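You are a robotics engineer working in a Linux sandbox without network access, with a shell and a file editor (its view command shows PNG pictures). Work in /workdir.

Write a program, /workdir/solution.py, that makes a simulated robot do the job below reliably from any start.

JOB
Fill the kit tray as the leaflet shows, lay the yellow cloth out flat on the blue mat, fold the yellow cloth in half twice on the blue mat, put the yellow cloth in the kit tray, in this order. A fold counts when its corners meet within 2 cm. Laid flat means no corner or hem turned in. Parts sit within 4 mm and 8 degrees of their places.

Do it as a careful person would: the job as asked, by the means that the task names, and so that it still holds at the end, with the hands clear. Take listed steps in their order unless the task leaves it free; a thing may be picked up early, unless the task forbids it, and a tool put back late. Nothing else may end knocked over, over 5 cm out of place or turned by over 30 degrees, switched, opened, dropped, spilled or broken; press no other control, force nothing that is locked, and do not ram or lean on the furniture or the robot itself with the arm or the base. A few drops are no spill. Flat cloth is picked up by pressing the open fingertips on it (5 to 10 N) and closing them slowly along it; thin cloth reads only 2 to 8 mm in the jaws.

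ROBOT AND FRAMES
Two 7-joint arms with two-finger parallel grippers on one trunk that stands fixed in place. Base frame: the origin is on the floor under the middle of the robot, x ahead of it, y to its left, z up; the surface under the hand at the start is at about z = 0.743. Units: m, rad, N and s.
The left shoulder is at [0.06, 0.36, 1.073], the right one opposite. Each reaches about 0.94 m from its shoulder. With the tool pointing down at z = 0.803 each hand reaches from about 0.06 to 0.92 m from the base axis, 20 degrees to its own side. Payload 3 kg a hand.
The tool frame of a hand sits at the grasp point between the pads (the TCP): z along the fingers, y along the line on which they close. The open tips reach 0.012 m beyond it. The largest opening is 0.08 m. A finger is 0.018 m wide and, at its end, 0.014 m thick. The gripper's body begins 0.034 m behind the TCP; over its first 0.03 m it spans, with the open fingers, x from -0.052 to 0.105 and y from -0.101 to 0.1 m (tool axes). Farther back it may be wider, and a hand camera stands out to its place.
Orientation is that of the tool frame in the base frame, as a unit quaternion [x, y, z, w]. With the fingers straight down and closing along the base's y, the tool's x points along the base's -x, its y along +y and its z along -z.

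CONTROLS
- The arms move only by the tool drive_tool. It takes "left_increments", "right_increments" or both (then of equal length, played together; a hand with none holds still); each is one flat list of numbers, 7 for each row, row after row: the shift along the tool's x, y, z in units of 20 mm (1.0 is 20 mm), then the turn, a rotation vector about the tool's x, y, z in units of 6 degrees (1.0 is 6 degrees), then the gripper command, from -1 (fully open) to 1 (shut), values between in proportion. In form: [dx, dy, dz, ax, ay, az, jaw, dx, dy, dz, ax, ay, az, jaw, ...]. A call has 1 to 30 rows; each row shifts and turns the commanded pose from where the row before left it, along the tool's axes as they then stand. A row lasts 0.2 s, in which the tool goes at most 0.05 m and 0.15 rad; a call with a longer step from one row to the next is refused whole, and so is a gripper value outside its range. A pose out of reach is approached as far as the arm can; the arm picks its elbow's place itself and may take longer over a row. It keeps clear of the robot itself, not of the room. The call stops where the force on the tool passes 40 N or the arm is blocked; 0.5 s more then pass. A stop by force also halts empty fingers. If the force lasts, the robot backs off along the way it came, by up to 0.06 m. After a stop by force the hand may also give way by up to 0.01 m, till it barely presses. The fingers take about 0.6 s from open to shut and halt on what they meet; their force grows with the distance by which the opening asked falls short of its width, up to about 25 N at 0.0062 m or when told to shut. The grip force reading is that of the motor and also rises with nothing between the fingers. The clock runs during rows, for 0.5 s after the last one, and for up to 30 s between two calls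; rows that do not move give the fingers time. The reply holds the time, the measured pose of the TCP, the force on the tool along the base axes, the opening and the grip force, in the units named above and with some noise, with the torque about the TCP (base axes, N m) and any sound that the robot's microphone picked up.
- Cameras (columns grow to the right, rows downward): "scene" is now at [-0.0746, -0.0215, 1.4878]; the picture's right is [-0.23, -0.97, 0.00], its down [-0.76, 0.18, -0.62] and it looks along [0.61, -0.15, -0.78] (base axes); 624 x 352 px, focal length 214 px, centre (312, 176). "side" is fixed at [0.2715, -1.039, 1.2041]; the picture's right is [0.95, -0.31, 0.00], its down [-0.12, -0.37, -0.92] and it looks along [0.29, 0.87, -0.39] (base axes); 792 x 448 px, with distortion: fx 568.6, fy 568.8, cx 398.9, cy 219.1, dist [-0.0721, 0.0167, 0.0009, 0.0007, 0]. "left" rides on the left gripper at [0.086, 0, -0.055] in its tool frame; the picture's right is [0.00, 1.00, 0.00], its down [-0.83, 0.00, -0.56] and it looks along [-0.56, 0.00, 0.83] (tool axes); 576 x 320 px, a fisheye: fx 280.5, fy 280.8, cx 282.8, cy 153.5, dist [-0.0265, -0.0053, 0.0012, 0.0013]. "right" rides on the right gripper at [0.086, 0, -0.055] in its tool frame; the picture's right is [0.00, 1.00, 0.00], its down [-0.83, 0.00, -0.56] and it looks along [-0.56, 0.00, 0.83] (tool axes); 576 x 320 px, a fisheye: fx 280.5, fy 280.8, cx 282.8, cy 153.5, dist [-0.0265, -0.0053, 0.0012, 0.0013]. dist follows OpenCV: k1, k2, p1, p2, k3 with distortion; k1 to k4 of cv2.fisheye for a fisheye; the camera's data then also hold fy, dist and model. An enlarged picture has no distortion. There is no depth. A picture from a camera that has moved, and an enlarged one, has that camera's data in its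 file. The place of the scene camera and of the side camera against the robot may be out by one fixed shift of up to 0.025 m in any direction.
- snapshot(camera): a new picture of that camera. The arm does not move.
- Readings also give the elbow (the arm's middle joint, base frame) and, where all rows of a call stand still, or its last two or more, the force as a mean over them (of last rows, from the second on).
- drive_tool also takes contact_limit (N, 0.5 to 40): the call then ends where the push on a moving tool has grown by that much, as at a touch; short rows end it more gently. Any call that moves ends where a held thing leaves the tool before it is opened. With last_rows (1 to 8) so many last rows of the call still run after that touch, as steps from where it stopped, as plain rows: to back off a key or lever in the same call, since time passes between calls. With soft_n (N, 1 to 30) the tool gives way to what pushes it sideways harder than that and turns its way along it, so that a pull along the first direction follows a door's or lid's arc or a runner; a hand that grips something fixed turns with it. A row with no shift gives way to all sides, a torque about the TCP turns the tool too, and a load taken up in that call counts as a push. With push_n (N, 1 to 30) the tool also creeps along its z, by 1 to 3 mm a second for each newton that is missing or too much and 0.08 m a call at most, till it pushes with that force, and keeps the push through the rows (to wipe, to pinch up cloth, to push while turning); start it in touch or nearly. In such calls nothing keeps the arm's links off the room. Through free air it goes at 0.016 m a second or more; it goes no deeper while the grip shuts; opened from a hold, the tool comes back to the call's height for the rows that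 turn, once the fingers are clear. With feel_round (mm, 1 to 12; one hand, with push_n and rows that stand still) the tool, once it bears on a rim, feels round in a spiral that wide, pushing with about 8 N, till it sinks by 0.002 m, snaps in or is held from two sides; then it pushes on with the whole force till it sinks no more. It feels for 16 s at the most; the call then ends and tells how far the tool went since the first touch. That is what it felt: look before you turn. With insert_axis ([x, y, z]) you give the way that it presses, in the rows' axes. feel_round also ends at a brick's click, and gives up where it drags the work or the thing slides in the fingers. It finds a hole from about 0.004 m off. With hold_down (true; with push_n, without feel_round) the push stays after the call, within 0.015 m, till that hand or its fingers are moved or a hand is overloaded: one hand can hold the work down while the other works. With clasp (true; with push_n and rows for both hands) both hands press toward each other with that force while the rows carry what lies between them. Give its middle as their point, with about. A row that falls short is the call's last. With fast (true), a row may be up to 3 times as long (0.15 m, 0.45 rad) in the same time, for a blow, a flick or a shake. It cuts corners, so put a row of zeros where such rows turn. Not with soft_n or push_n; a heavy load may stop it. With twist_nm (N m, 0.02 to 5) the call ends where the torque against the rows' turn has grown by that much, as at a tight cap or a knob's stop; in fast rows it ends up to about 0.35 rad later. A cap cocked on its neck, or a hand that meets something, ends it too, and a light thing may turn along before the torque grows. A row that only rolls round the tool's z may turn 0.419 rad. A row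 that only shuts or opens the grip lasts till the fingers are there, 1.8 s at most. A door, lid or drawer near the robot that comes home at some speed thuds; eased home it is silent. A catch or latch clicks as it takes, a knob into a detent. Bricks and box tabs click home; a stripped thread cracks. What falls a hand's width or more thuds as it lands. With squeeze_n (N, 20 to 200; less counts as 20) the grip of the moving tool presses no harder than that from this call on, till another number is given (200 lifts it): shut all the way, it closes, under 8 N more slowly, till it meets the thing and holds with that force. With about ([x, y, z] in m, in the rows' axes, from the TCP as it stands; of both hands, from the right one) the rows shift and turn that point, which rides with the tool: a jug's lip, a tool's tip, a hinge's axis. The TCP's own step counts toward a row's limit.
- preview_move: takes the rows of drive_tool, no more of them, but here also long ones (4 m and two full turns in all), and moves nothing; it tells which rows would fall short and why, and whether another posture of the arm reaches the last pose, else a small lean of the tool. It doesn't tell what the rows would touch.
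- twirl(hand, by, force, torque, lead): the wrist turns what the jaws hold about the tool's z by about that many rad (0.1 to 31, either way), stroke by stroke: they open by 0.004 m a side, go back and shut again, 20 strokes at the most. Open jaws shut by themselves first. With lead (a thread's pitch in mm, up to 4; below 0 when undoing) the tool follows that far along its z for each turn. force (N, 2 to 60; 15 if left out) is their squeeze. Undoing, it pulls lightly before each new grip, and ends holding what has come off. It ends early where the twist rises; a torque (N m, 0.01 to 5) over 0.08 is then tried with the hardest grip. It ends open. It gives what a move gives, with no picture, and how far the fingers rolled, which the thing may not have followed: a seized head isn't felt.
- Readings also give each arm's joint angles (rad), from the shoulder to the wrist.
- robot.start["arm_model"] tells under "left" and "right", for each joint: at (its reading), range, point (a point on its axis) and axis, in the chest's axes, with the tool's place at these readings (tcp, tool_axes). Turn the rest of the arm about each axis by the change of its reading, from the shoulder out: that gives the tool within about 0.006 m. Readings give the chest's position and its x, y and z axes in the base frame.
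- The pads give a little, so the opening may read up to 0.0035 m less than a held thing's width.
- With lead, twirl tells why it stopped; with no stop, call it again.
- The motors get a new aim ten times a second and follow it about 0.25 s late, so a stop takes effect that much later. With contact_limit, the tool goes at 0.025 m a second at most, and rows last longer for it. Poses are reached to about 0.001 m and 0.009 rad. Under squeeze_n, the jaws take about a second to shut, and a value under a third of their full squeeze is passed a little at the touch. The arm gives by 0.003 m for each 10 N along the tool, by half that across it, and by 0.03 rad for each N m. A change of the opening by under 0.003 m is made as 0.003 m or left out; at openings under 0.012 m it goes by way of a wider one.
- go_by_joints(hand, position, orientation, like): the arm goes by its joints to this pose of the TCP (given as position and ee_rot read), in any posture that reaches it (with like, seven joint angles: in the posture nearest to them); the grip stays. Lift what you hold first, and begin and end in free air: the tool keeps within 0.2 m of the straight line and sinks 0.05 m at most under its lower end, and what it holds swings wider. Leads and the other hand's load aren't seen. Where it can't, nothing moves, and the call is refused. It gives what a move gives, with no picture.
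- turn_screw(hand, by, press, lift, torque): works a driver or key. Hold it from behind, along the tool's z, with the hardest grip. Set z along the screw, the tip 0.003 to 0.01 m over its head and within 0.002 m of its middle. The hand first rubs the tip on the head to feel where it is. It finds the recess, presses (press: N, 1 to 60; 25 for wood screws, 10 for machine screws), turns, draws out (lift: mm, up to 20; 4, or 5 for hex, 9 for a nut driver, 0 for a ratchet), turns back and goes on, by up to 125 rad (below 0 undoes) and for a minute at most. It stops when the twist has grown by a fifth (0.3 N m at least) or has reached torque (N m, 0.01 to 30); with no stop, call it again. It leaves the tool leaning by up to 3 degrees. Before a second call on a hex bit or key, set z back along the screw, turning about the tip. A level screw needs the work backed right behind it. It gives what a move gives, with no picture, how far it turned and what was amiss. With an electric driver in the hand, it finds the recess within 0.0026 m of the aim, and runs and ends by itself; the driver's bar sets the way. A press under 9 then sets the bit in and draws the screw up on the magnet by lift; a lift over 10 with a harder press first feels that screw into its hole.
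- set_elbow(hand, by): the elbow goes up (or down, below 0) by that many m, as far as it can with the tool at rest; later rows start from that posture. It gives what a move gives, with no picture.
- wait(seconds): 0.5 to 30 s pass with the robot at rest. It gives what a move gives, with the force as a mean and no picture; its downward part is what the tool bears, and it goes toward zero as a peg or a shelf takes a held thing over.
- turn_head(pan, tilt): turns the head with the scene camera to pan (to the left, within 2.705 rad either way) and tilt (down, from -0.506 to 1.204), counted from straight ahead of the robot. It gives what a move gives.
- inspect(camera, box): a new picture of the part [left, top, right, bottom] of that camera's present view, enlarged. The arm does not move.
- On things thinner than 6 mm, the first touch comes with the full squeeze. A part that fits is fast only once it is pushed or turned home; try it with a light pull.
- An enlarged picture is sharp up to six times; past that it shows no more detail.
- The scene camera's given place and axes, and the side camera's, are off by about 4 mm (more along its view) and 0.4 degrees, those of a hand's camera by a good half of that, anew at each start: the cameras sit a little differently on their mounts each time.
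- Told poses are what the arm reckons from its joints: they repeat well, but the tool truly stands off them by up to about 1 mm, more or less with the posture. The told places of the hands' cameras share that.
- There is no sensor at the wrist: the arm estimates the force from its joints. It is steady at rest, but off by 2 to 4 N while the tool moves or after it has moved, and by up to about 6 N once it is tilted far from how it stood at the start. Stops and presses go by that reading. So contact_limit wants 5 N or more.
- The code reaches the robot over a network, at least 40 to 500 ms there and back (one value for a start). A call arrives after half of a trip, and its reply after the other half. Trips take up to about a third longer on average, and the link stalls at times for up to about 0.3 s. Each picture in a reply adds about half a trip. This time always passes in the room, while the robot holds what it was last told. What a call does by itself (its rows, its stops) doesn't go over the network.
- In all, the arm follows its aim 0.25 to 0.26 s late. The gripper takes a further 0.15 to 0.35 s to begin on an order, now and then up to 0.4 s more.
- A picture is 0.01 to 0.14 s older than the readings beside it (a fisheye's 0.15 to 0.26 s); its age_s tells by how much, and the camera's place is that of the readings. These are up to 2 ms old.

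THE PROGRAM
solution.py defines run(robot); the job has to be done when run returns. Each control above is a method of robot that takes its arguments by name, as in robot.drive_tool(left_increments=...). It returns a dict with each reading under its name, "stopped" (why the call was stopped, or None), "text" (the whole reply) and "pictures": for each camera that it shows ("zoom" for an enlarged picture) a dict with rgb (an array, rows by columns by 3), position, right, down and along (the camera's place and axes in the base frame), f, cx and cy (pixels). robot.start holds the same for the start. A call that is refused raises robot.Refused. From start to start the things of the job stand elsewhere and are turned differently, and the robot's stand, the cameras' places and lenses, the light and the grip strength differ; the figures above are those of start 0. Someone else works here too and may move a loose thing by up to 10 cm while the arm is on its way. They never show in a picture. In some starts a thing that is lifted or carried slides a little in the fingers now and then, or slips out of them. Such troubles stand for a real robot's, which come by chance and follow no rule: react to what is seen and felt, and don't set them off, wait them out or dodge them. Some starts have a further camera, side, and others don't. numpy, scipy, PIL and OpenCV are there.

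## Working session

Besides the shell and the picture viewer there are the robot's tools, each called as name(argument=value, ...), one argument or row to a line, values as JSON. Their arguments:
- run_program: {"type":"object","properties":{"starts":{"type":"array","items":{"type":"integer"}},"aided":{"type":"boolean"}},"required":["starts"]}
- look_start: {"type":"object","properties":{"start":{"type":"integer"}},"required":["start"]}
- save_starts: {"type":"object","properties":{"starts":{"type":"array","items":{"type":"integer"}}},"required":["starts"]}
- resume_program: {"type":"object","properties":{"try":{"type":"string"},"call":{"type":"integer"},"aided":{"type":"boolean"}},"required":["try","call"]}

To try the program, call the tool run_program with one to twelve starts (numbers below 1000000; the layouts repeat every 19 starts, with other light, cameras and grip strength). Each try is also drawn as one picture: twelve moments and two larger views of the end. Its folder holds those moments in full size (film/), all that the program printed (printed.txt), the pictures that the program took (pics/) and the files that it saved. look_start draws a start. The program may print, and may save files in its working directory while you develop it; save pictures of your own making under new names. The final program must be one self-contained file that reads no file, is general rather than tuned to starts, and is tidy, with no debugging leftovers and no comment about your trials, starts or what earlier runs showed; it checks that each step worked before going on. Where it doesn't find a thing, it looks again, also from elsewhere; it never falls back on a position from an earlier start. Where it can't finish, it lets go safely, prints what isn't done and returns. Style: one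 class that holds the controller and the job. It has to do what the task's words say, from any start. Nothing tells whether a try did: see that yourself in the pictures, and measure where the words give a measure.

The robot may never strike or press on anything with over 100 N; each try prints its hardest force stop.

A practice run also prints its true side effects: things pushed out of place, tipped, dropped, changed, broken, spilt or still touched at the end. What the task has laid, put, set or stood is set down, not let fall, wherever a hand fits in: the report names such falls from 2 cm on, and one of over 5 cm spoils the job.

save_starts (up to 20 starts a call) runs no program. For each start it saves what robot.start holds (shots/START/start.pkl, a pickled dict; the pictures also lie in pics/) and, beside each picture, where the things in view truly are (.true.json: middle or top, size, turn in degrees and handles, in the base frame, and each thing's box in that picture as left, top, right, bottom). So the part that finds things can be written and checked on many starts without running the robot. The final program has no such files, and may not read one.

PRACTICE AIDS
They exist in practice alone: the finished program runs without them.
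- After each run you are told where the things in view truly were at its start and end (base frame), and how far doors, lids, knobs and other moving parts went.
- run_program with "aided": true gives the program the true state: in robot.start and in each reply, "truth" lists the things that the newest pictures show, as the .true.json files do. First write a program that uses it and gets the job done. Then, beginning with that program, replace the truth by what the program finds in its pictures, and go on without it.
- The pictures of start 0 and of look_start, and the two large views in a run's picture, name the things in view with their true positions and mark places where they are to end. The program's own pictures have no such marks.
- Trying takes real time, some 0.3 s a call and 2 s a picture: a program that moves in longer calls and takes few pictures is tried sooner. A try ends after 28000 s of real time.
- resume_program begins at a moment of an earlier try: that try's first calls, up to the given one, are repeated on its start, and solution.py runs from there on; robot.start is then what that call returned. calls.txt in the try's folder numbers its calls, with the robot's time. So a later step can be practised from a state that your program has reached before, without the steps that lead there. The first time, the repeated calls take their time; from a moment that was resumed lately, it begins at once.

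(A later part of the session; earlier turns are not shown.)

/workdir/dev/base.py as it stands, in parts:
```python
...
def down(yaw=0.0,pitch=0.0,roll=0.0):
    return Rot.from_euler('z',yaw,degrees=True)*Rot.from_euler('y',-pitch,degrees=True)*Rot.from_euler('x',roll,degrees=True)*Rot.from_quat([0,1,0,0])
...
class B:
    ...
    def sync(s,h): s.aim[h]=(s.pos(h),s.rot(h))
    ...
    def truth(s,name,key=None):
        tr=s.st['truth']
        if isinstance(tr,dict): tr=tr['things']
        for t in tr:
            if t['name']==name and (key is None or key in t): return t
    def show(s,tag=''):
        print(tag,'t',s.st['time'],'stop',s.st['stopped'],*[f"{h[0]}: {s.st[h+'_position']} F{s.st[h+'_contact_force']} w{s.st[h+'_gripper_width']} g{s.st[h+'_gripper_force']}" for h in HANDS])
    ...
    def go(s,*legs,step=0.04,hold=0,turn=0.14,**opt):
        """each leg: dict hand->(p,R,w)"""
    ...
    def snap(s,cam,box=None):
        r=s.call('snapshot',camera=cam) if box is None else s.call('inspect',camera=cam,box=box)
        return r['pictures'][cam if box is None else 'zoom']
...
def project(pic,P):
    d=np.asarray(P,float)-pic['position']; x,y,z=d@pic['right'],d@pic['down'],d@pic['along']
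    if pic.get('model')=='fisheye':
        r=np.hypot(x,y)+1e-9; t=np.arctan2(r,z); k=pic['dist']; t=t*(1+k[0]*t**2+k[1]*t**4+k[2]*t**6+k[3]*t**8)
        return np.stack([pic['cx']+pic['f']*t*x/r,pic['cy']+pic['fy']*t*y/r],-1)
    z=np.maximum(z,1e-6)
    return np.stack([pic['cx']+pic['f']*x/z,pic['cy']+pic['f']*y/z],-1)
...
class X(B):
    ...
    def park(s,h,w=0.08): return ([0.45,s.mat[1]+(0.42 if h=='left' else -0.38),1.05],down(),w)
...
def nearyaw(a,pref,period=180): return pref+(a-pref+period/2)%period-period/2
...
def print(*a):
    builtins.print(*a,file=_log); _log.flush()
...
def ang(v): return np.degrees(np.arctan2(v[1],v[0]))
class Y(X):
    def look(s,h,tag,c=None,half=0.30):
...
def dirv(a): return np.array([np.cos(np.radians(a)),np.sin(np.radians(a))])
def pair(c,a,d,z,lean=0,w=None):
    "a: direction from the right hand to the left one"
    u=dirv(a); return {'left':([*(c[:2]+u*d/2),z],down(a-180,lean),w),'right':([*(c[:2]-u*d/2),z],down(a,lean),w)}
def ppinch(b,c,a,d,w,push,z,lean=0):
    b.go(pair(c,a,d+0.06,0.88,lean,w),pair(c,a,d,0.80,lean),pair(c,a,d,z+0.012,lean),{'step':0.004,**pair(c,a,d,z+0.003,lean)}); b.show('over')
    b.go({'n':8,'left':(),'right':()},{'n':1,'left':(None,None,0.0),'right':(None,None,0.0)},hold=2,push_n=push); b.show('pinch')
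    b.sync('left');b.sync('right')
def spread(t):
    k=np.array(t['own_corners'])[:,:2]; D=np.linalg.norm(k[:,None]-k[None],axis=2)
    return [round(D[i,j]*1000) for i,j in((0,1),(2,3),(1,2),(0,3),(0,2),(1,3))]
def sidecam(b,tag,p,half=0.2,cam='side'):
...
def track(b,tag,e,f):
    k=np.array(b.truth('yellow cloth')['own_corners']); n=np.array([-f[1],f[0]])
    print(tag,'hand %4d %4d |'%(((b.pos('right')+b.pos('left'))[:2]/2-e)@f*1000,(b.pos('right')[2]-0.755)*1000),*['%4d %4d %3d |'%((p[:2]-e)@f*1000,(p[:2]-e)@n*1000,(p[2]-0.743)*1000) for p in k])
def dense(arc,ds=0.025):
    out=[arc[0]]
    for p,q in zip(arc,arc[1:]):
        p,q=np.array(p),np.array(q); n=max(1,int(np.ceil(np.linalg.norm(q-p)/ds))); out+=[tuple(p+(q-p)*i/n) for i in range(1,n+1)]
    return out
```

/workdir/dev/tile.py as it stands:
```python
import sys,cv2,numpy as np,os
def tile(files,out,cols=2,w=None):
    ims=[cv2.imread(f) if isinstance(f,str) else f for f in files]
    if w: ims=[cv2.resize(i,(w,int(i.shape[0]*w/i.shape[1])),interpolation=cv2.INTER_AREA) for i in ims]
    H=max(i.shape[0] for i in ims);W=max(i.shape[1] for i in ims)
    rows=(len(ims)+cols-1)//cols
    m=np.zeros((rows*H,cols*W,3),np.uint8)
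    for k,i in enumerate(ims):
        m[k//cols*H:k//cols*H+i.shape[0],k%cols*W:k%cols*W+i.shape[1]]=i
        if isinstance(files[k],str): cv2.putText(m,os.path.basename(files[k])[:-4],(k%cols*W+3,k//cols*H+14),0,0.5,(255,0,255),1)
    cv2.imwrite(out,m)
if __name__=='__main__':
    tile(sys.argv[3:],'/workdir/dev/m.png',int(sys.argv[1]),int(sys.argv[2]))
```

View /workdir/dev/m2.png

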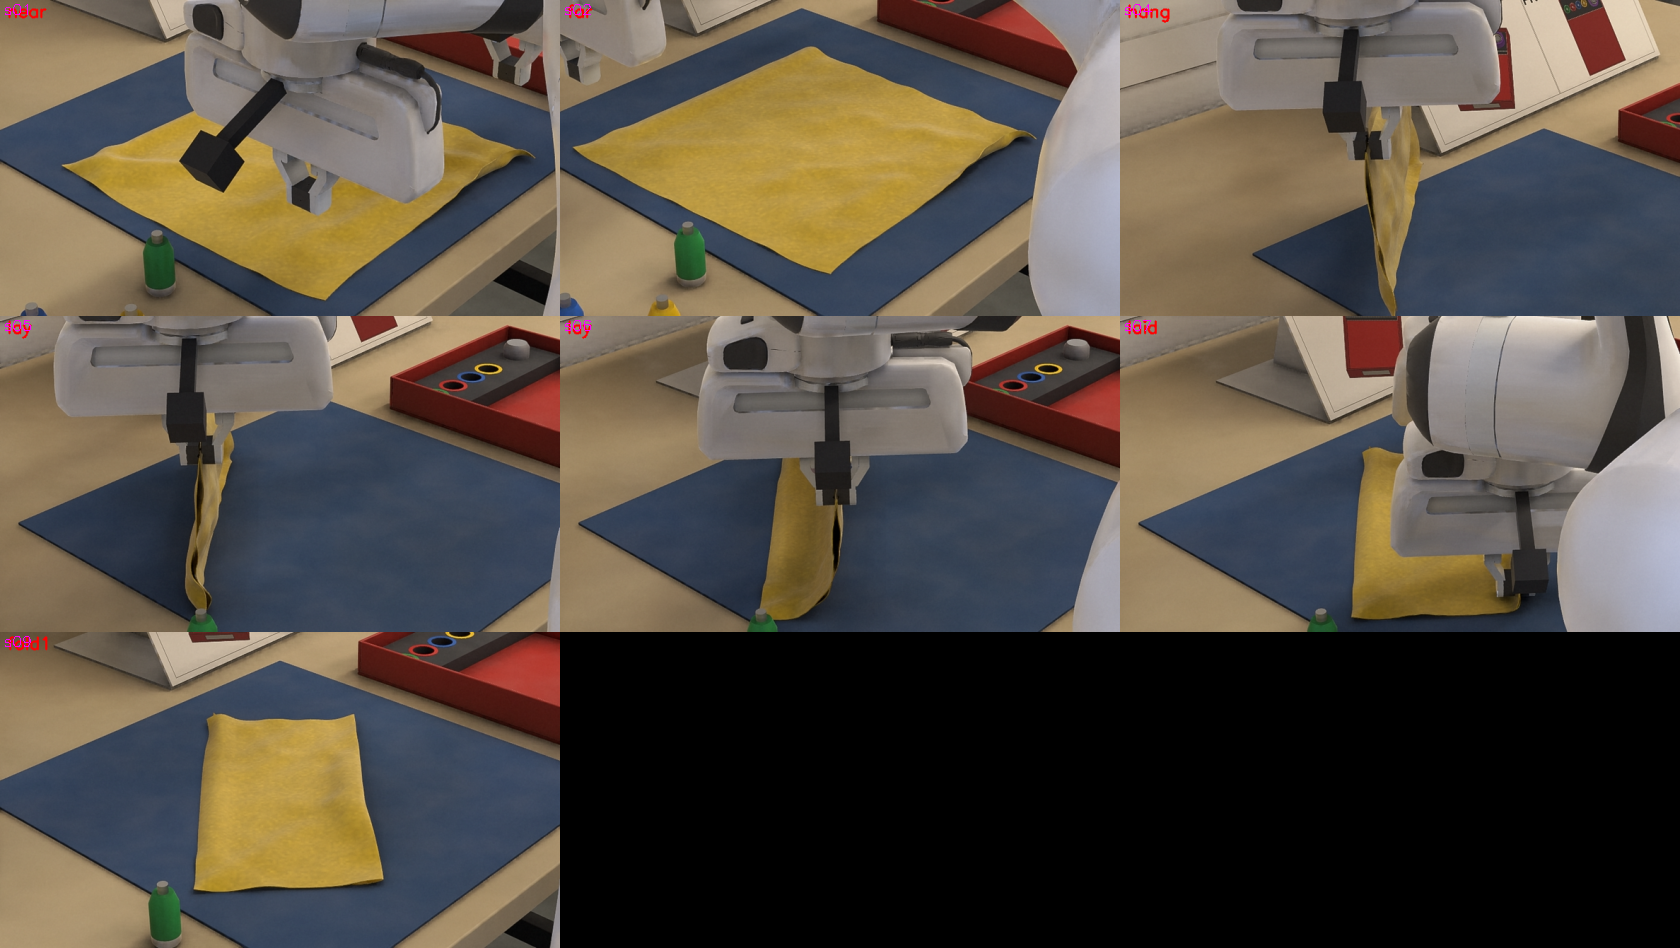

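View /workdir/dev/m.png

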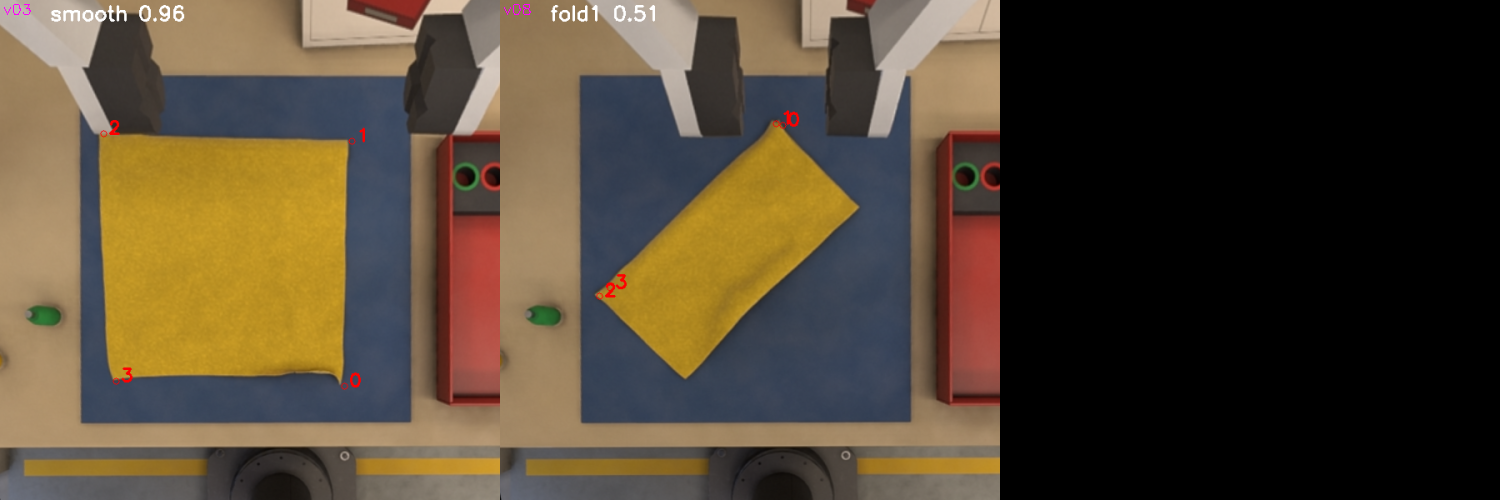

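```bash
cd /workdir; cat >> dev/base.py <<'E'
def smooth(b,kl,kr,out,drag=0.02,apart=0.016,z=0.7565,inset=0.016,push=6):
    "kl, kr: corners; out: +1 drags to +x"
    a=ang(kl-kr); f=dirv(a-90)*out; c=(kl+kr)/2-f*inset; d=np.linalg.norm(kl-kr)-2*inset; D=0.30-2*inset+apart
    b.go(pair(c,a,d,0.82,0,0.0),pair(c,a,d,z+0.01),{'step':0.004,**pair(c,a,d,z+0.001)})
    b.go({'n':5,'left':(),'right':()},pair(c+f*drag,a,(d+D)/2,z+0.001),pair(c+f*drag,a,D,z+0.001),step=0.004,push_n=push); b.show('end')
    b.sync('left'); b.sync('right')
    b.go(pair(c+f*drag,a,D,0.83))
def layarc(L,extra=0.02,zend=0.006):
    P=[(0,L+0.012),(0.04,L-0.006),(0.075,L-0.028),(0.075+(L-0.048),0.02),(0.075+L-0.048+extra,zend)]
    return [(f-P[-1][0],z) for f,z in P]
E
cat > dev/e14.py <<'E'
def run(robot):
    b=Y(robot); t0=time.time(); m=b.mat
    K=lambda:np.array(b.truth('yellow cloth')['own_corners'])[:,:2]
    k=K(); smooth(b,k[3],k[0],-1); sidecam(b,'near',[*k.mean(0),0.745],0.25); print(b.truth('yellow cloth')['lies_open'])
    k=K(); smooth(b,k[2],k[1],1); sidecam(b,'far',[*k.mean(0),0.745],0.25)
    b.go({'left':b.park('left',0.06),'right':(None,None,0.06)})
    t,P=b.look('right','smooth',c=m); print(spread(t))
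    k=K(); w=0.04
    ml,mr=(k[2]+k[3])/2,(k[0]+k[1])/2; a=ang(ml-mr); d=np.linalg.norm(ml-mr)-0.036; c=(ml+mr)/2
    ppinch(b,c,a,d,w,8,0.7555); L=0.138; d=0.30-0.036
    a1=135; f=dirv(a1+90); e=m[:2]+[0,0.02]+f*0.06; arc=layarc(L)
    b.go(pair(c,a,d,0.92),pair(e+f*arc[0][0],a1,d,0.92),hold=5,step=0.02); sidecam(b,'hang',[*(e+f*arc[0][0]),0.85],0.25); b.show('hang'); track(b,'hang',e,f)
    b.go(*[{'step':0.008 if i<3 else 0.016,**pair(e+f*s,a1,d,0.7555+z)} for i,(s,z) in enumerate(arc)]); track(b,'laid',e,f)
    b.go(pair(e,a1,d,0.7615,w=0.02),pair(e+f*0.035,a1,d,0.7615),pair(e+f*0.035,a1,d,0.88),{'left':b.park('left')},step=0.02); track(b,'end',e,f)
    t,P=b.look('right','fold1',c=m); print(spread(t)); sidecam(b,'fold1',[*(e+f*-0.07),0.75],0.25)
    (cx,cy),(s1,s2),th=cv2.minAreaRect((P*1000).astype(np.float32)); print(s1,s2,th)
    a=nearyaw(th if s1<s2 else th+90,90); c=np.array([cx,cy])/1000; d=min(s1,s2)/1000-0.040; lean=12
    b.go(pair(c,a,0.35,0.95,lean))
    ppinch(b,c,a,d,0.06,10,0.7585,lean); L=0.125
    a1=45; f=dirv(a1-90); e=m[:2]+[0.0,0.0]+f*0.07; arc=layarc(L); d+=0.004
    b.go(pair(c,a,d,0.92,lean),pair(e+f*arc[0][0],a1,d,0.92,lean),hold=5,step=0.02); sidecam(b,'hang',[*(e+f*arc[0][0]),0.85],0.2); b.show('hang'); track(b,'hang',e,f)
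    for i,(s,z) in enumerate(dense(arc)):
        b.go(pair(e+f*s,a1,d,0.7585+z,lean),step=0.008); track(b,'lay',e,f)
        if i in(3,6): sidecam(b,'lay',[*(e+f*-0.1),0.8],0.2)
    b.go(pair(e,a1,d,0.7645,lean,w=0.025),pair(e+f*0.035,a1,d,0.7645,lean),pair(e+f*0.035,a1,d+0.06,0.88,lean),{'left':b.park('left')},step=0.02); track(b,'end',e,f)
    t,P=b.look('right','fold2',c=m); print(spread(t)); sidecam(b,'fold2',[*(e+f*-0.07),0.75],0.15)
    print('real',time.time()-t0)
E
cat dev/base.py dev/e14.py > solution.py
cat > dev/vw.sh <<'E'
#!/bin/bash
cd /workdir; d=runs/$(ls runs|tail -1); cat $d/log.txt
python3 - $d <<'P'
import sys,glob,cv2,numpy as np
sys.path.insert(0,'dev'); from tile import tile
fs=sorted(glob.glob(sys.argv[1]+'/[sv][0-9]*.png'),key=lambda f:f.split('/')[-1][1:])
ims=[]
for f in fs:
    i=cv2.imread(f); 
    if i.shape[0]==i.shape[1]: c=i.shape[0]; i=i[c//8:c-c//8+0]; i=cv2.resize(i,(440,330),interpolation=cv2.INTER_AREA)
    else: h,w=i.shape[:2]; k=330/h; i=cv2.resize(i,None,fx=k,fy=k,interpolation=cv2.INTER_AREA); o=max(0,(i.shape[1]-440)//2); i=i[:,o:o+440].copy()
    cv2.putText(i,f.split('/')[-1][:3],(3,322),0,0.5,(255,0,255),1); ims.append(i)
tile(ims,'dev/m.png',4)
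P
E
chmod +x dev/vw.sh
```

```text
(no output)
```

resume_program(
  try="006_start9",
  call=78,
  aided=true,
)

```text
start 9: the program ran to its end; ended at 334 s after 44 calls; force stops 0; side effects: none; picture: runs/016_start9/film.png
truly, at the start (base frame, m): green service fuse middle [0.479, 0.261, 0.765], turned -166.0 degrees; red service fuse middle [0.541, 0.485, 0.765], turned -65.0 degrees; blue service fuse middle [0.476, 0.374, 0.765], turned -56.0 degrees; yellow service fuse middle [0.426, 0.331, 0.765], turned 90.0 degrees; purple tape roll middle [0.379, 0.45, 0.749], turned 112.0 degrees; yellow cloth middle [0.679, 0.313, 0.76], its own corners [[0.693, 0.427, 0.741], [0.664, 0.343, 0.741], [0.627, 0.194, 0.744], [0.613, 0.242, 0.741]], 22% lying open; blue mat top [0.56, 0.03, 0.743], turned -90.0 degrees; kit tray top [0.49, -0.315, 0.744], turned -90.0 degrees; kit tray middle [0.53, -0.315, 0.76], turned -90.0 degrees
truly, at the end (base frame, m): green service fuse middle [0.479, 0.261, 0.765], turned -166.0 degrees; red service fuse middle [0.541, 0.485, 0.765], turned -65.0 degrees; blue service fuse middle [0.476, 0.374, 0.765], turned -56.0 degrees; yellow service fuse middle [0.426, 0.331, 0.765], turned 90.0 degrees; purple tape roll middle [0.379, 0.45, 0.749], turned 112.0 degrees; yellow cloth middle [0.569, 0.001, 0.748], its own corners [[0.537, 0.07, 0.747], [0.583, 0.104, 0.752], [0.586, 0.094, 0.752], [0.531, 0.079, 0.764]], 29% lying open; blue mat top [0.56, 0.03, 0.743], turned -90.0 degrees; kit tray top [0.49, -0.315, 0.744], turned -90.0 degrees
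```

```bash
cd /workdir; dev/vw.sh
```

```text
end t 216.6 stop None l: [0.3996, 0.201, 0.7567] F[-1.5, -4.5, 7.5] w0.0 g19.9 r: [0.4048, -0.0773, 0.7566] F[-0.3, 5.2, 6.4] w0.0 g20.6
near 218.7 [[0.378, -0.074, 0.747], [0.666, -0.075, 0.744], [0.676, 0.212, 0.746], [0.381, 0.203, 0.744]] [288, 295, 287, 277, 413, 398]
0.95
end t 227.2 stop None l: [0.68, 0.2111, 0.7566] F[0.4, -2.2, 4.9] w0.0 g20.7 r: [0.6704, -0.0711, 0.7564] F[-1.6, 4.3, 5.0] w0.0 g20.3
far 228.7 [[0.394, -0.074, 0.747], [0.687, -0.083, 0.744], [0.698, 0.213, 0.747], [0.403, 0.2, 0.744]] [293, 295, 296, 274, 418, 401]
smooth 237.2 [[0.394, -0.074, 0.747], [0.687, -0.083, 0.744], [0.698, 0.213, 0.747], [0.403, 0.2, 0.744]] 0.96 0.756
[293, 295, 296, 274, 418, 401]
over t 242.7 stop None l: [0.5506, 0.1902, 0.7565] F[-2.9, 1.2, 5.0] w0.039 g0.0 r: [0.5409, -0.0648, 0.7567] F[0.7, -1.3, 2.1] w0.039 g0.1
pinch t 250.8 stop None l: [0.5506, 0.1899, 0.7565] F[-2.0, 0.0, 7.5] w0.0022 g8.9 r: [0.5412, -0.0644, 0.7564] F[0.1, -1.4, 9.3] w0.003 g2.7
hang 257.7 [[0.745, 0.034, 0.769], [0.746, 0.039, 0.771], [0.535, 0.245, 0.772], [0.548, 0.232, 0.771]] [5, 18, 295, 279, 298, 277]
hang t 257.7 stop None l: [0.5543, 0.2325, 0.9168] F[-0.2, -0.8, 0.2] w0.0022 g9.5 r: [0.741, 0.0451, 0.9144] F[-0.5, -0.3, -0.5] w0.002 g25.9
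hang hand -184  159 | -179  142  26 | -183  139  28 | -180 -155  29 | -180 -137  28 |
laid hand    0    2 | -125  146   9 | -130  140   3 | -132 -154   6 | -128 -139   1 |
end hand -114  120 | -104  154   9 | -109  149   4 | -131 -144   5 | -128 -129   1 |
fold1 276.4 [[0.701, -0.028, 0.752], [0.701, -0.021, 0.747], [0.508, 0.203, 0.748], [0.517, 0.19, 0.744]] 0.51 0.753
[7, 16, 296, 285, 301, 280]
fold1 276.4 [[0.701, -0.028, 0.752], [0.701, -0.021, 0.747], [0.508, 0.203, 0.748], [0.517, 0.19, 0.744]] [7, 16, 296, 285, 301, 280]
147.33599853515625 300.94049072265625 40.44110107421875
over t 285.5 stop None l: [0.5909, 0.0796, 0.7593] F[-0.8, -0.1, 0.5] w0.0597 g0.1 r: [0.5099, 0.0096, 0.7583] F[-0.4, -1.9, 2.9] w0.0595 g0.1
pinch t 293.4 stop None l: [0.5913, 0.0787, 0.7587] F[-1.3, 2.3, 9.6] w0.011 g26.1 r: [0.5107, 0.0115, 0.7583] F[-2.9, -2.4, 9.9] w0.0075 g11.5
hang 298.2 [[0.521, 0.077, 0.749], [0.541, 0.133, 0.767], [0.523, 0.155, 0.782], [0.488, 0.121, 0.75]] [59, 49, 28, 55, 78, 54]
hang t 298.2 stop None l: [0.5243, 0.1405, 0.9139] F[-4.2, -4.3, 0.8] w0.0105 g26.5 r: [0.4493, 0.0621, 0.9162] F[3.9, 2.3, 0.1] w0.0025 g26.0
hang hand -172  161 | -130    5   6 | -156   59  24 | -184   62  39 | -185   13   7 |
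lay hand -172  137 | -130    2   9 | -155   57   1 | -177   60  14 | -195    7   1 |
lay hand -152  128 | -130    2   9 | -152   58   5 | -169   58   6 | -196    6   1 |
lay hand -132  118 | -129    2   9 | -152   57  12 | -164   58   1 | -196    4   1 |
lay hand -114  107 | -129    2   9 | -148   57  14 | -170   63   1 | -195    2   1 |
lay 305.4 [[0.52, 0.074, 0.752], [0.545, 0.126, 0.757], [0.534, 0.146, 0.744], [0.473, 0.121, 0.744]] [58, 66, 23, 66, 73, 72]
lay hand  -97   97 | -128    3   9 | -147   58  13 | -169   64   1 | -193    2   1 |
lay hand  -81   81 | -127    3   8 | -145   61  12 | -171   64   4 | -190    4   1 |
lay hand  -66   66 | -123    4   4 | -142   66   7 | -164   65   6 | -187    8   1 |
lay 311.0 [[0.525, 0.072, 0.746], [0.556, 0.128, 0.75], [0.539, 0.142, 0.749], [0.483, 0.119, 0.744]] [64, 61, 22, 63, 71, 74]
lay hand  -51   51 | -123    6   1 | -142   68   2 | -156   64   6 | -184    9   1 |
lay hand  -35   36 | -119    7   1 | -139   67   5 | -150   62   7 | -179    7   2 |
lay hand  -20   21 | -117    6   1 | -135   65   7 | -140   60  10 | -169    7  16 |
lay hand   -1    9 | -116    5   1 | -129   63   8 | -122   60  10 | -149    7  24 |
end hand -205  120 | -114   12   4 | -106   68   9 |  -96   63   9 | -125   14  21 |
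fold2 332.1 [[0.537, 0.07, 0.747], [0.583, 0.104, 0.752], [0.586, 0.094, 0.752], [0.531, 0.079, 0.764]] 0.29 0.776
[57, 57, 10, 11, 55, 58]
fold2 332.1 [[0.537, 0.07, 0.747], [0.583, 0.104, 0.752], [0.586, 0.094, 0.752], [0.531, 0.079, 0.764]] [57, 57, 10, 11, 55, 58]
real 195.68177485466003
```

View /workdir/dev/m.png

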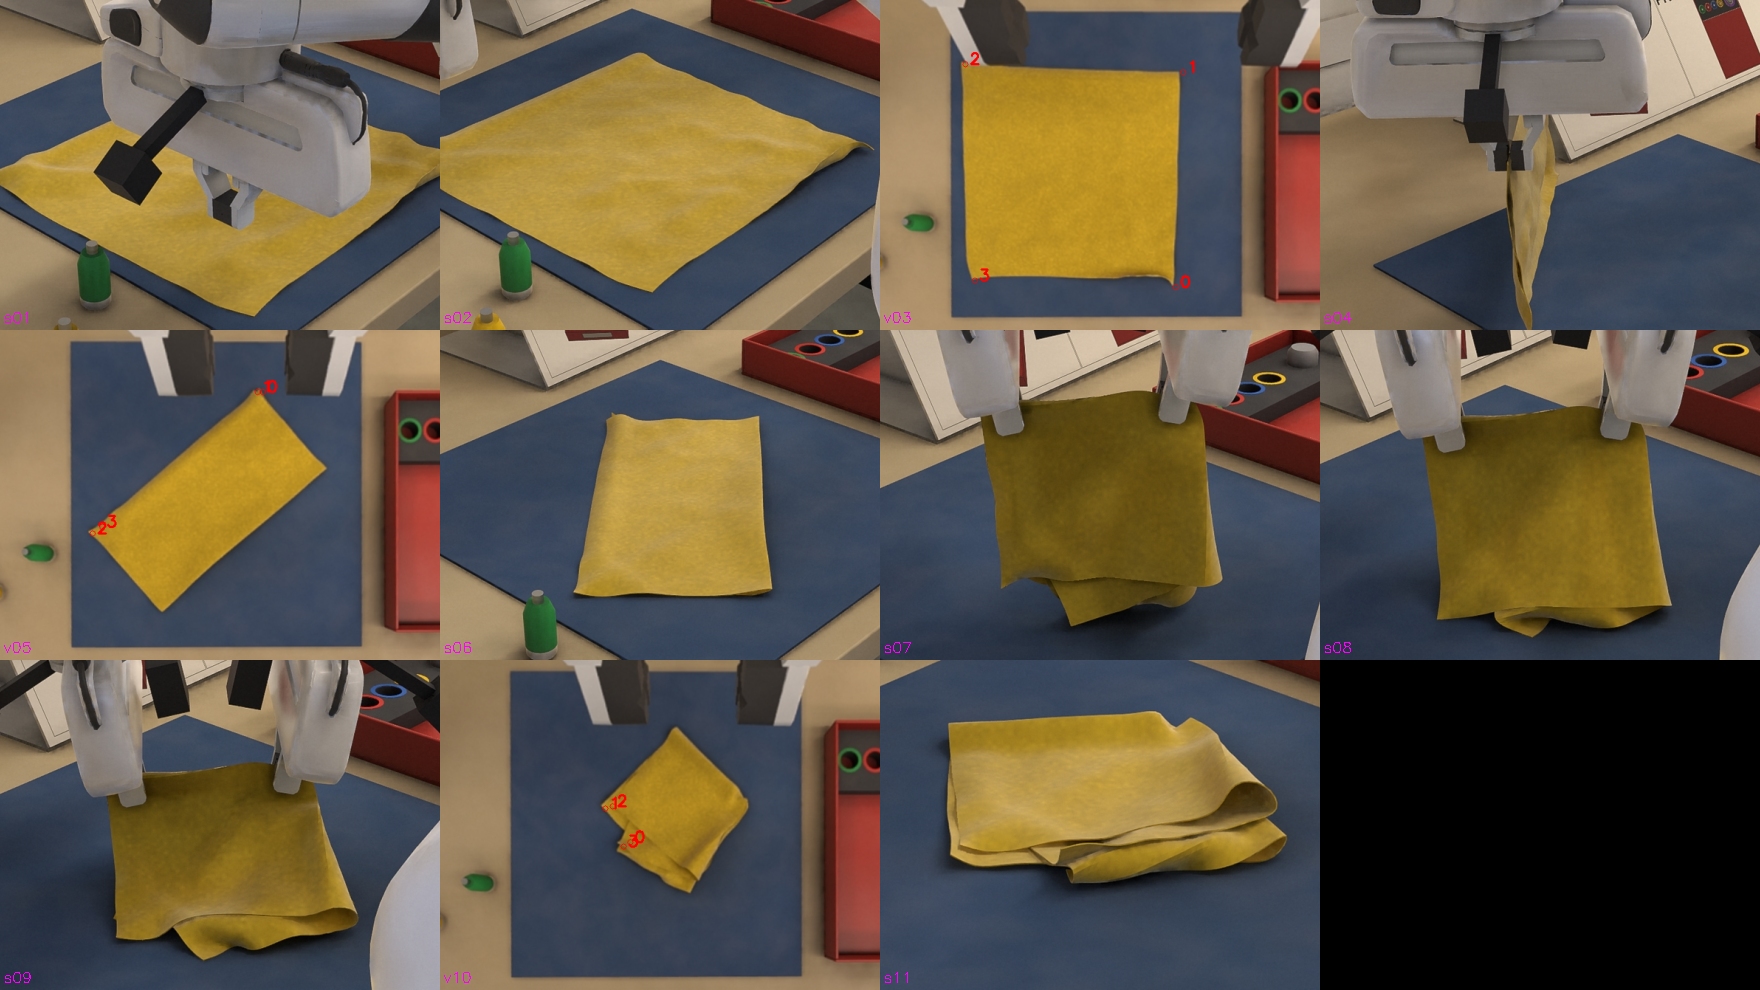

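```bash
cd /workdir; cat runs/006_start9/log.txt | cut -c1-200; cat > dev/e15.py <<'E'
def closeup(b,h,p,yaw,pitch,tag,dist=0.16,box=(183,40,383,240)):
    R=down(yaw,pitch); along=R.apply([-0.56,0,0.83]); cam=np.array(p)-along*dist
    b.go({h:(cam-R.apply([0.086,0,-0.055]),R,0.08)},hold=2)
    pic=b.snap(h,list(box)); im=np.ascontiguousarray(pic['rgb']); t=b.truth('yellow cloth')
    for i,k in enumerate(t['own_corners']):
        q=tuple(int(v) for v in np.clip(project(pic,k),-999,999)); cv2.circle(im,q,3,(255,0,0),1)
    cv2.putText(im,tag,(10,100),0,0.8,(255,0,0),2); b.k+=1; cv2.imwrite(f'v{b.k:02d}.png',im[...,::-1])
def run(robot):
    b=Y(robot); k=np.array(b.truth('yellow cloth')['own_corners'])
    closeup(b,'right',k[0]+[0.01,0.04,0],0,-30,'c0')
    closeup(b,'right',k[0]+[0.01,0.04,0],0,10,'c0',0.2)
    closeup(b,'right',k[0]+[0.01,0.04,0],90,10,'c0',0.2)
    closeup(b,'right',k[3]+[0.01,-0.04,0],0,10,'c3',0.2)
E
cat dev/base.py dev/e15.py > solution.py
```

```text
pinch t 136.6 stop None l: [0.4605, 0.2267, 0.7677] F[-0.1, 1.9, 1.3] w0.0022 g25.8 r: [0.6308, 0.1107, 0.7564] F[-0.1, -1.8, 7.5] w0.0022 g5.0
stretch 0.2112 1.0 0.0022 0.0022
stretch 0.2215 1.5 0.0022 0.0022
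stretch 0.2314 1.8 0.0022 0.0022
stretch 0.2392 3.0 0.0022 0.0022
stretch 0.2463 7.3 0.0022 0.0022
taut 151.2 [[0.613, -0.068, 0.813], [0.61, -0.075, 1.082], [0.61, 0.155, 1.109], [0.634, 0.205, 0.84]]
lay4 166.5 [[0.696, -0.071, 0.747], [0.421, -0.073, 0.758], [0.409, 0.184, 0.783], [0.675, 0.215, 0.748]] 0.9 0.783
pinch t 180.1 stop None l: [0.6645, 0.1977, 0.7612] F[0.4, 0.6, 7.0] w0.0018 g26.1 r: [0.6818, -0.0577, 0.7564] F[0.7, -0.4, 8.7] w0.0025 g4.7
stretch 0.2579 -0.1 0.0018 0.0022
stretch 0.2659 3.2 0.0018 0.0022
stretch 0.2729 5.0 0.0018 0.0022
taut 191.6 [[0.609, -0.081, 1.094], [0.591, -0.07, 0.826], [0.58, 0.204, 0.818], [0.611, 0.203, 1.104]]
lay5 207.7 [[0.409, -0.078, 0.754], [0.687, -0.073, 0.744], [0.693, 0.218, 0.746], [0.403, 0.202, 0.744]] 0.91 0.758
real 130.5216407775879
```

resume_program(
  try="006_start9",
  call=78,
  aided=true,
)

```text
start 9: the program ran to its end; ended at 225 s after 8 calls; force stops 0; side effects: none; picture: runs/017_start9/film.png
truly, at the start (base frame, m): green service fuse middle [0.479, 0.261, 0.765], turned -166.0 degrees; red service fuse middle [0.541, 0.485, 0.765], turned -65.0 degrees; blue service fuse middle [0.476, 0.374, 0.765], turned -56.0 degrees; yellow service fuse middle [0.426, 0.331, 0.765], turned 90.0 degrees; purple tape roll middle [0.379, 0.45, 0.749], turned 112.0 degrees; yellow cloth middle [0.679, 0.313, 0.76], its own corners [[0.693, 0.427, 0.741], [0.664, 0.343, 0.741], [0.627, 0.194, 0.744], [0.613, 0.242, 0.741]], 22% lying open; blue mat top [0.56, 0.03, 0.743], turned -90.0 degrees; kit tray top [0.49, -0.315, 0.744], turned -90.0 degrees; kit tray middle [0.53, -0.315, 0.76], turned -90.0 degrees
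truly, at the end (base frame, m): green service fuse middle [0.479, 0.261, 0.765], turned -166.0 degrees; red service fuse middle [0.541, 0.485, 0.765], turned -65.0 degrees; blue service fuse middle [0.476, 0.374, 0.765], turned -56.0 degrees; yellow service fuse middle [0.426, 0.331, 0.765], turned 90.0 degrees; purple tape roll middle [0.379, 0.45, 0.749], turned 112.0 degrees; yellow cloth middle [0.547, 0.071, 0.745], its own corners [[0.409, -0.078, 0.754], [0.687, -0.073, 0.744], [0.693, 0.218, 0.746], [0.403, 0.202, 0.744]], 91% lying open; blue mat top [0.56, 0.03, 0.743], turned -90.0 degrees; kit tray top [0.49, -0.315, 0.744], turned -90.0 degrees
```

```bash
cd /workdir; d=runs/$(ls runs|tail -1); python3 dev/tile.py 2 576 $d/v*.png
```

```text
(no output)
```

View /workdir/dev/m.png

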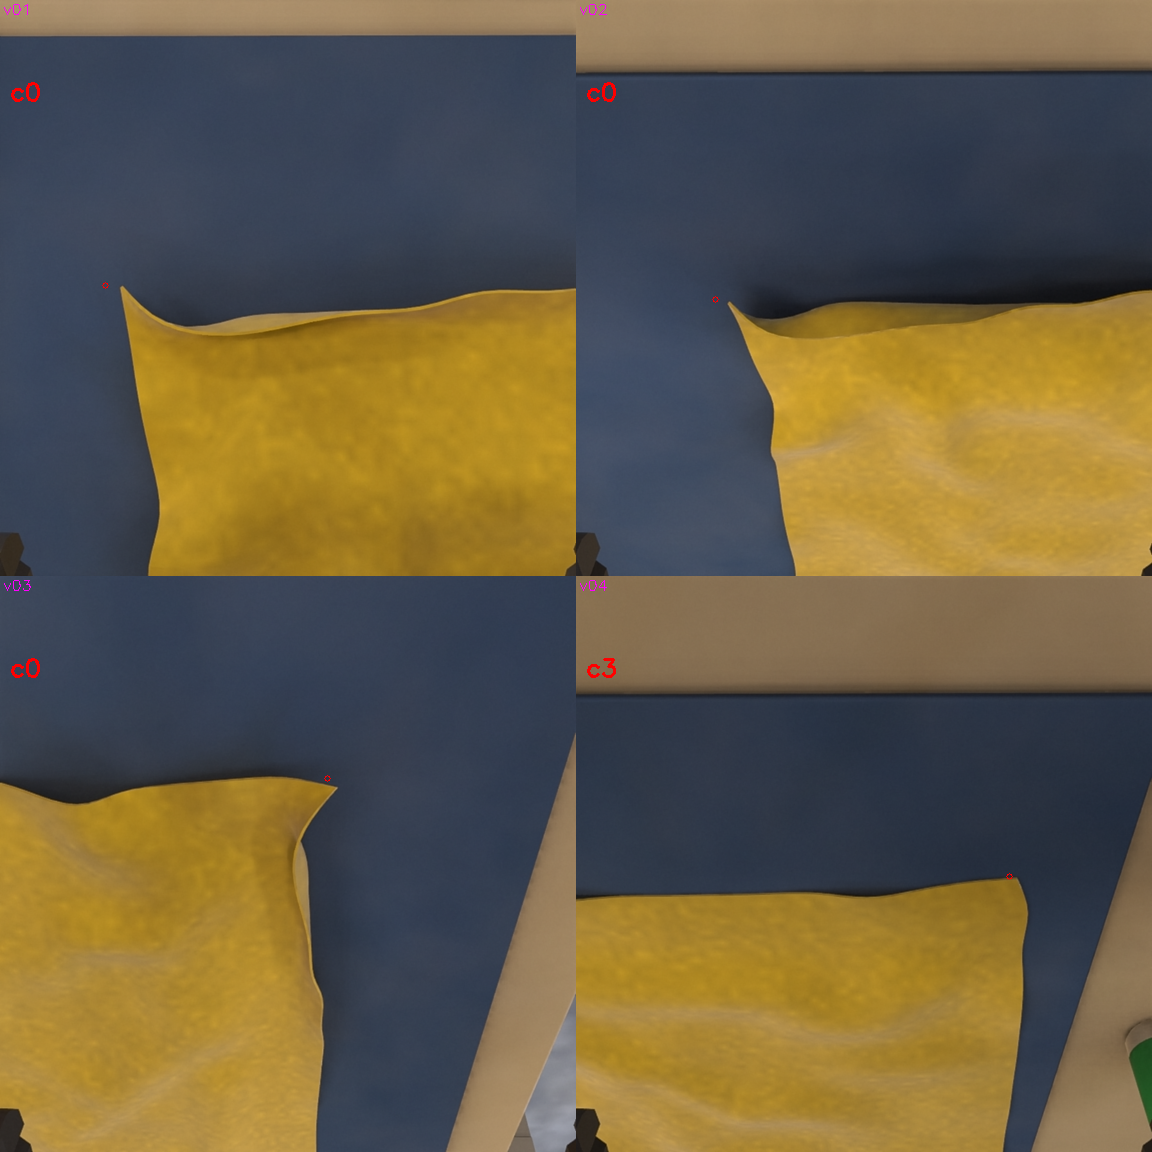

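```bash
cd /workdir; python3 - <<'E'
import glob,re,ast,numpy as np
for f in sorted(glob.glob('runs/00[2-9]*/log.txt')+glob.glob('runs/00[2-9]*/printed.txt')):
    for l in open(f):
        m=re.search(r'(\[\[[-0-9., \[\]]*\]\])\s*([0-9.]+)?',l)
        if not m: continue
        try:k=np.array(ast.literal_eval(m.group(1)))
        except: continue
        if k.shape!=(4,3): continue
        d=[round(1000*np.linalg.norm(k[i]-k[(i+1)%4])) for i in range(4)]
        if min(d)>200: print(f[5:18],l[:14].strip(),d,round(1000*np.linalg.norm(k[0]-k[2])),round(1000*np.linalg.norm(k[1]-k[3])),m.group(2),k[:,2])
E
cat dev/e5.py
```

```text
005_start2/lo taut 92.5 [[0. [236, 227, 202, 203] 291 88 None [1.052 0.898 1.096 0.957]
005_start2/lo shaken 97.2 [[ [249, 232, 202, 209] 282 96 None [1.055 0.886 1.096 0.951]
005_start9/lo lay3 121.2 [[0 [293, 210, 211, 214] 339 79 0.53 [0.744 0.744 0.776 0.744]
006_start9/lo taut 151.2 [[0 [269, 232, 275, 275] 371 371 None [0.813 1.082 1.109 0.84 ]
006_start9/lo lay4 166.5 [[0 [275, 258, 270, 287] 386 384 0.9 [0.747 0.758 0.783 0.748]
006_start9/lo taut 191.6 [[0 [269, 274, 288, 284] 398 390 None [1.094 0.826 0.818 1.104]
006_start9/lo lay5 207.7 [[0 [278, 291, 290, 280] 410 395 0.91 [0.754 0.744 0.746 0.744]
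008_start9/lo end 406.2 [[0. [287, 261, 288, 278] 400 388 0.89 [0.752 0.744 0.746 0.744]
def run(robot):
    b=Y(robot); t0=time.time(); m=b.mat
    b.go({'right':b.park('right')})
    def shot(h,tag):
        pic=b.snap(h,[213,200,353,290]); im=np.ascontiguousarray(pic['rgb']); t=b.truth('yellow cloth')
        cv2.putText(im,tag,(5,40),0,1.2,(255,0,0),3); b.k+=1; cv2.imwrite(f'v{b.k:02d}.png',im[...,::-1]); return np.array(t['own_corners'])
    # hand, corner, other corner of hem, inner inset a, outer gap, lateral s, push
    for h,i,j,a,gap,s,push in (('left',3,0,0.014,0.008,0.016,7),('left',2,1,0.02,0.008,0.016,7),('right',1,2,0.01,0.008,0.016,7),('right',0,3,0.024,-0.006,0.016,7)):
        k=np.array(b.truth('yellow cloth')['own_corners']); u,n=inner(k,i,j); w=a+gap
        g=k[i,:2]+u*s+n*(a-w/2); yaw=nearyaw(ang(u),-90 if h=='left' else 90); z=b.zt
        b.go({h:([*g,0.84],down(yaw),w)},{h:([*g,z+0.012],)},{'step':0.004,h:([*g,z+0.003],)})
        b.go({'n':8,h:()},push_n=push); b.sync(h); k=shot(h,f'a{a} g{gap}'); b.show('down'); print(k[i])
        b.go({'n':1,h:(None,None,w/2)},hold=1,push_n=push); b.sync(h); k=shot(h,'half'); print(k[i])
        b.go({'n':1,h:(None,None,0.0)},hold=1,push_n=push); b.sync(h); k=shot(h,'shut'); b.show('shut'); print(k[i])
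        p=b.pos(h)
        b.go({h:(p+[*(n*0.03),0.06],)},hold=2,step=0.02); k=shot(h,'lift'); b.show('lift'); print(k[i]-b.pos(h))
        b.go({h:(p+[0,0,0.003],)},{h:(p+[*(-n*0.012),0.003],)},{'n':1,h:(p+[*(-n*0.012),0.003],None,0.03)},step=0.02,hold=1); k=shot(h,'open'); print(k[i])
        b.go({h:(p+[*(-n*0.012),0.04],)},step=0.02,hold=1); k=shot(h,'up'); print(k[i],b.truth('yellow cloth')['lies_open'])
        b.go({h:([*p[:2],0.88],)})
        if i==2: b.go({h:b.park(h)})
    print('real',time.time()-t0)
```

```bash
cd /workdir; cut -c1-220 runs/012_start9/log.txt; python3 dev/tile.py 4 420 runs/012_start9/v*.png
```

```text
down t 258.6 stop None l: [0.6527, 0.02, 0.7571] F[-2.1, 3.3, 19.4] w0.039 g0.8 r: [0.4502, -0.3503, 1.0491] F[-0.2, -3.2, -0.2] w0.08 g0.1
STOP stopped in row 2 (left hand): the held thing left the tool; the commanded pose is now the measured one
0.04 20 t 263.5 stop None l: [0.6543, 0.0186, 0.7569] F[-5.0, 3.0, 19.9] w0.0022 g15.2 r: [0.4501, -0.3503, 1.0491] F[-0.1, -3.3, -0.7] w0.08 g0.1
  width 0.0022 [[0.71, -0.02, 0.752], [0.687, 0.017, 0.744], [0.525, 0.195, 0.746], [0.52, 0.186, 0.744]]
down t 279.1 stop None l: [0.5411, 0.1457, 0.7573] F[-2.2, 3.4, 8.1] w0.0602 g0.1 r: [0.4506, -0.3505, 1.0488] F[0.4, -1.6, -0.8] w0.08 g0.0
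0.06 8 t 284.9 stop None l: [0.5411, 0.1457, 0.7573] F[-1.3, 1.3, 8.2] w0.003 g12.1 r: [0.4506, -0.3505, 1.0488] F[0.4, -1.6, -0.8] w0.08 g0.2
  width 0.003 [[0.705, 0.0, 0.748], [0.705, 0.005, 0.747], [0.537, 0.176, 0.765], [0.53, 0.163, 0.76]]
down t 300.6 stop None l: [0.5997, 0.0847, 0.7569] F[-2.2, 0.9, 19.2] w0.0602 g0.4 r: [0.4504, -0.3505, 1.0489] F[0.3, -1.0, -0.2] w0.08 g0.0
STOP stopped in row 1 (left hand): the held thing left the tool; the commanded pose is now the measured one
0.06 20 t 310.2 stop None l: [0.6027, 0.0834, 0.7569] F[-2.0, 1.4, 20.0] w0.004 g5.3 r: [0.4503, -0.3505, 1.049] F[0.1, -0.8, 0.0] w0.08 g0.1
  width 0.0035 [[0.71, 0.007, 0.75], [0.699, 0.037, 0.744], [0.568, 0.181, 0.747], [0.562, 0.176, 0.744]]
down t 326.0 stop None l: [0.6585, 0.0301, 0.757] F[-1.8, 0.2, 9.4] w0.08 g0.0 r: [0.4504, -0.3502, 1.0487] F[-0.3, -0.3, -0.3] w0.08 g0.0
0.08 8 t 331.7 stop None l: [0.6593, 0.03, 0.757] F[-0.4, 1.1, 7.8] w0.0123 g26.5 r: [0.4505, -0.3502, 1.0486] F[-0.3, -0.2, 0.0] w0.08 g0.0
  width 0.0053 [[0.687, 0.026, 0.753], [0.673, 0.042, 0.754], [0.562, 0.181, 0.748], [0.563, 0.174, 0.744]]
down t 348.0 stop None l: [0.5651, 0.1438, 0.7571] F[-0.1, 1.7, 6.5] w0.0395 g0.2 r: [0.4507, -0.3503, 1.0486] F[0.8, -0.5, -0.8] w0.08 g0.1
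0.04 8 t 357.9 stop None l: [0.5652, 0.1438, 0.7571] F[0.7, 1.6, 6.8] w0.0022 g10.0 r: [0.4507, -0.3503, 1.0486] F[0.6, -0.6, -0.7] w0.08 g0.0
  width 0.0022 [[0.702, 0.015, 0.752], [0.689, 0.036, 0.744], [0.568, 0.166, 0.757], [0.552, 0.182, 0.744]]
real 249.32667875289917
```

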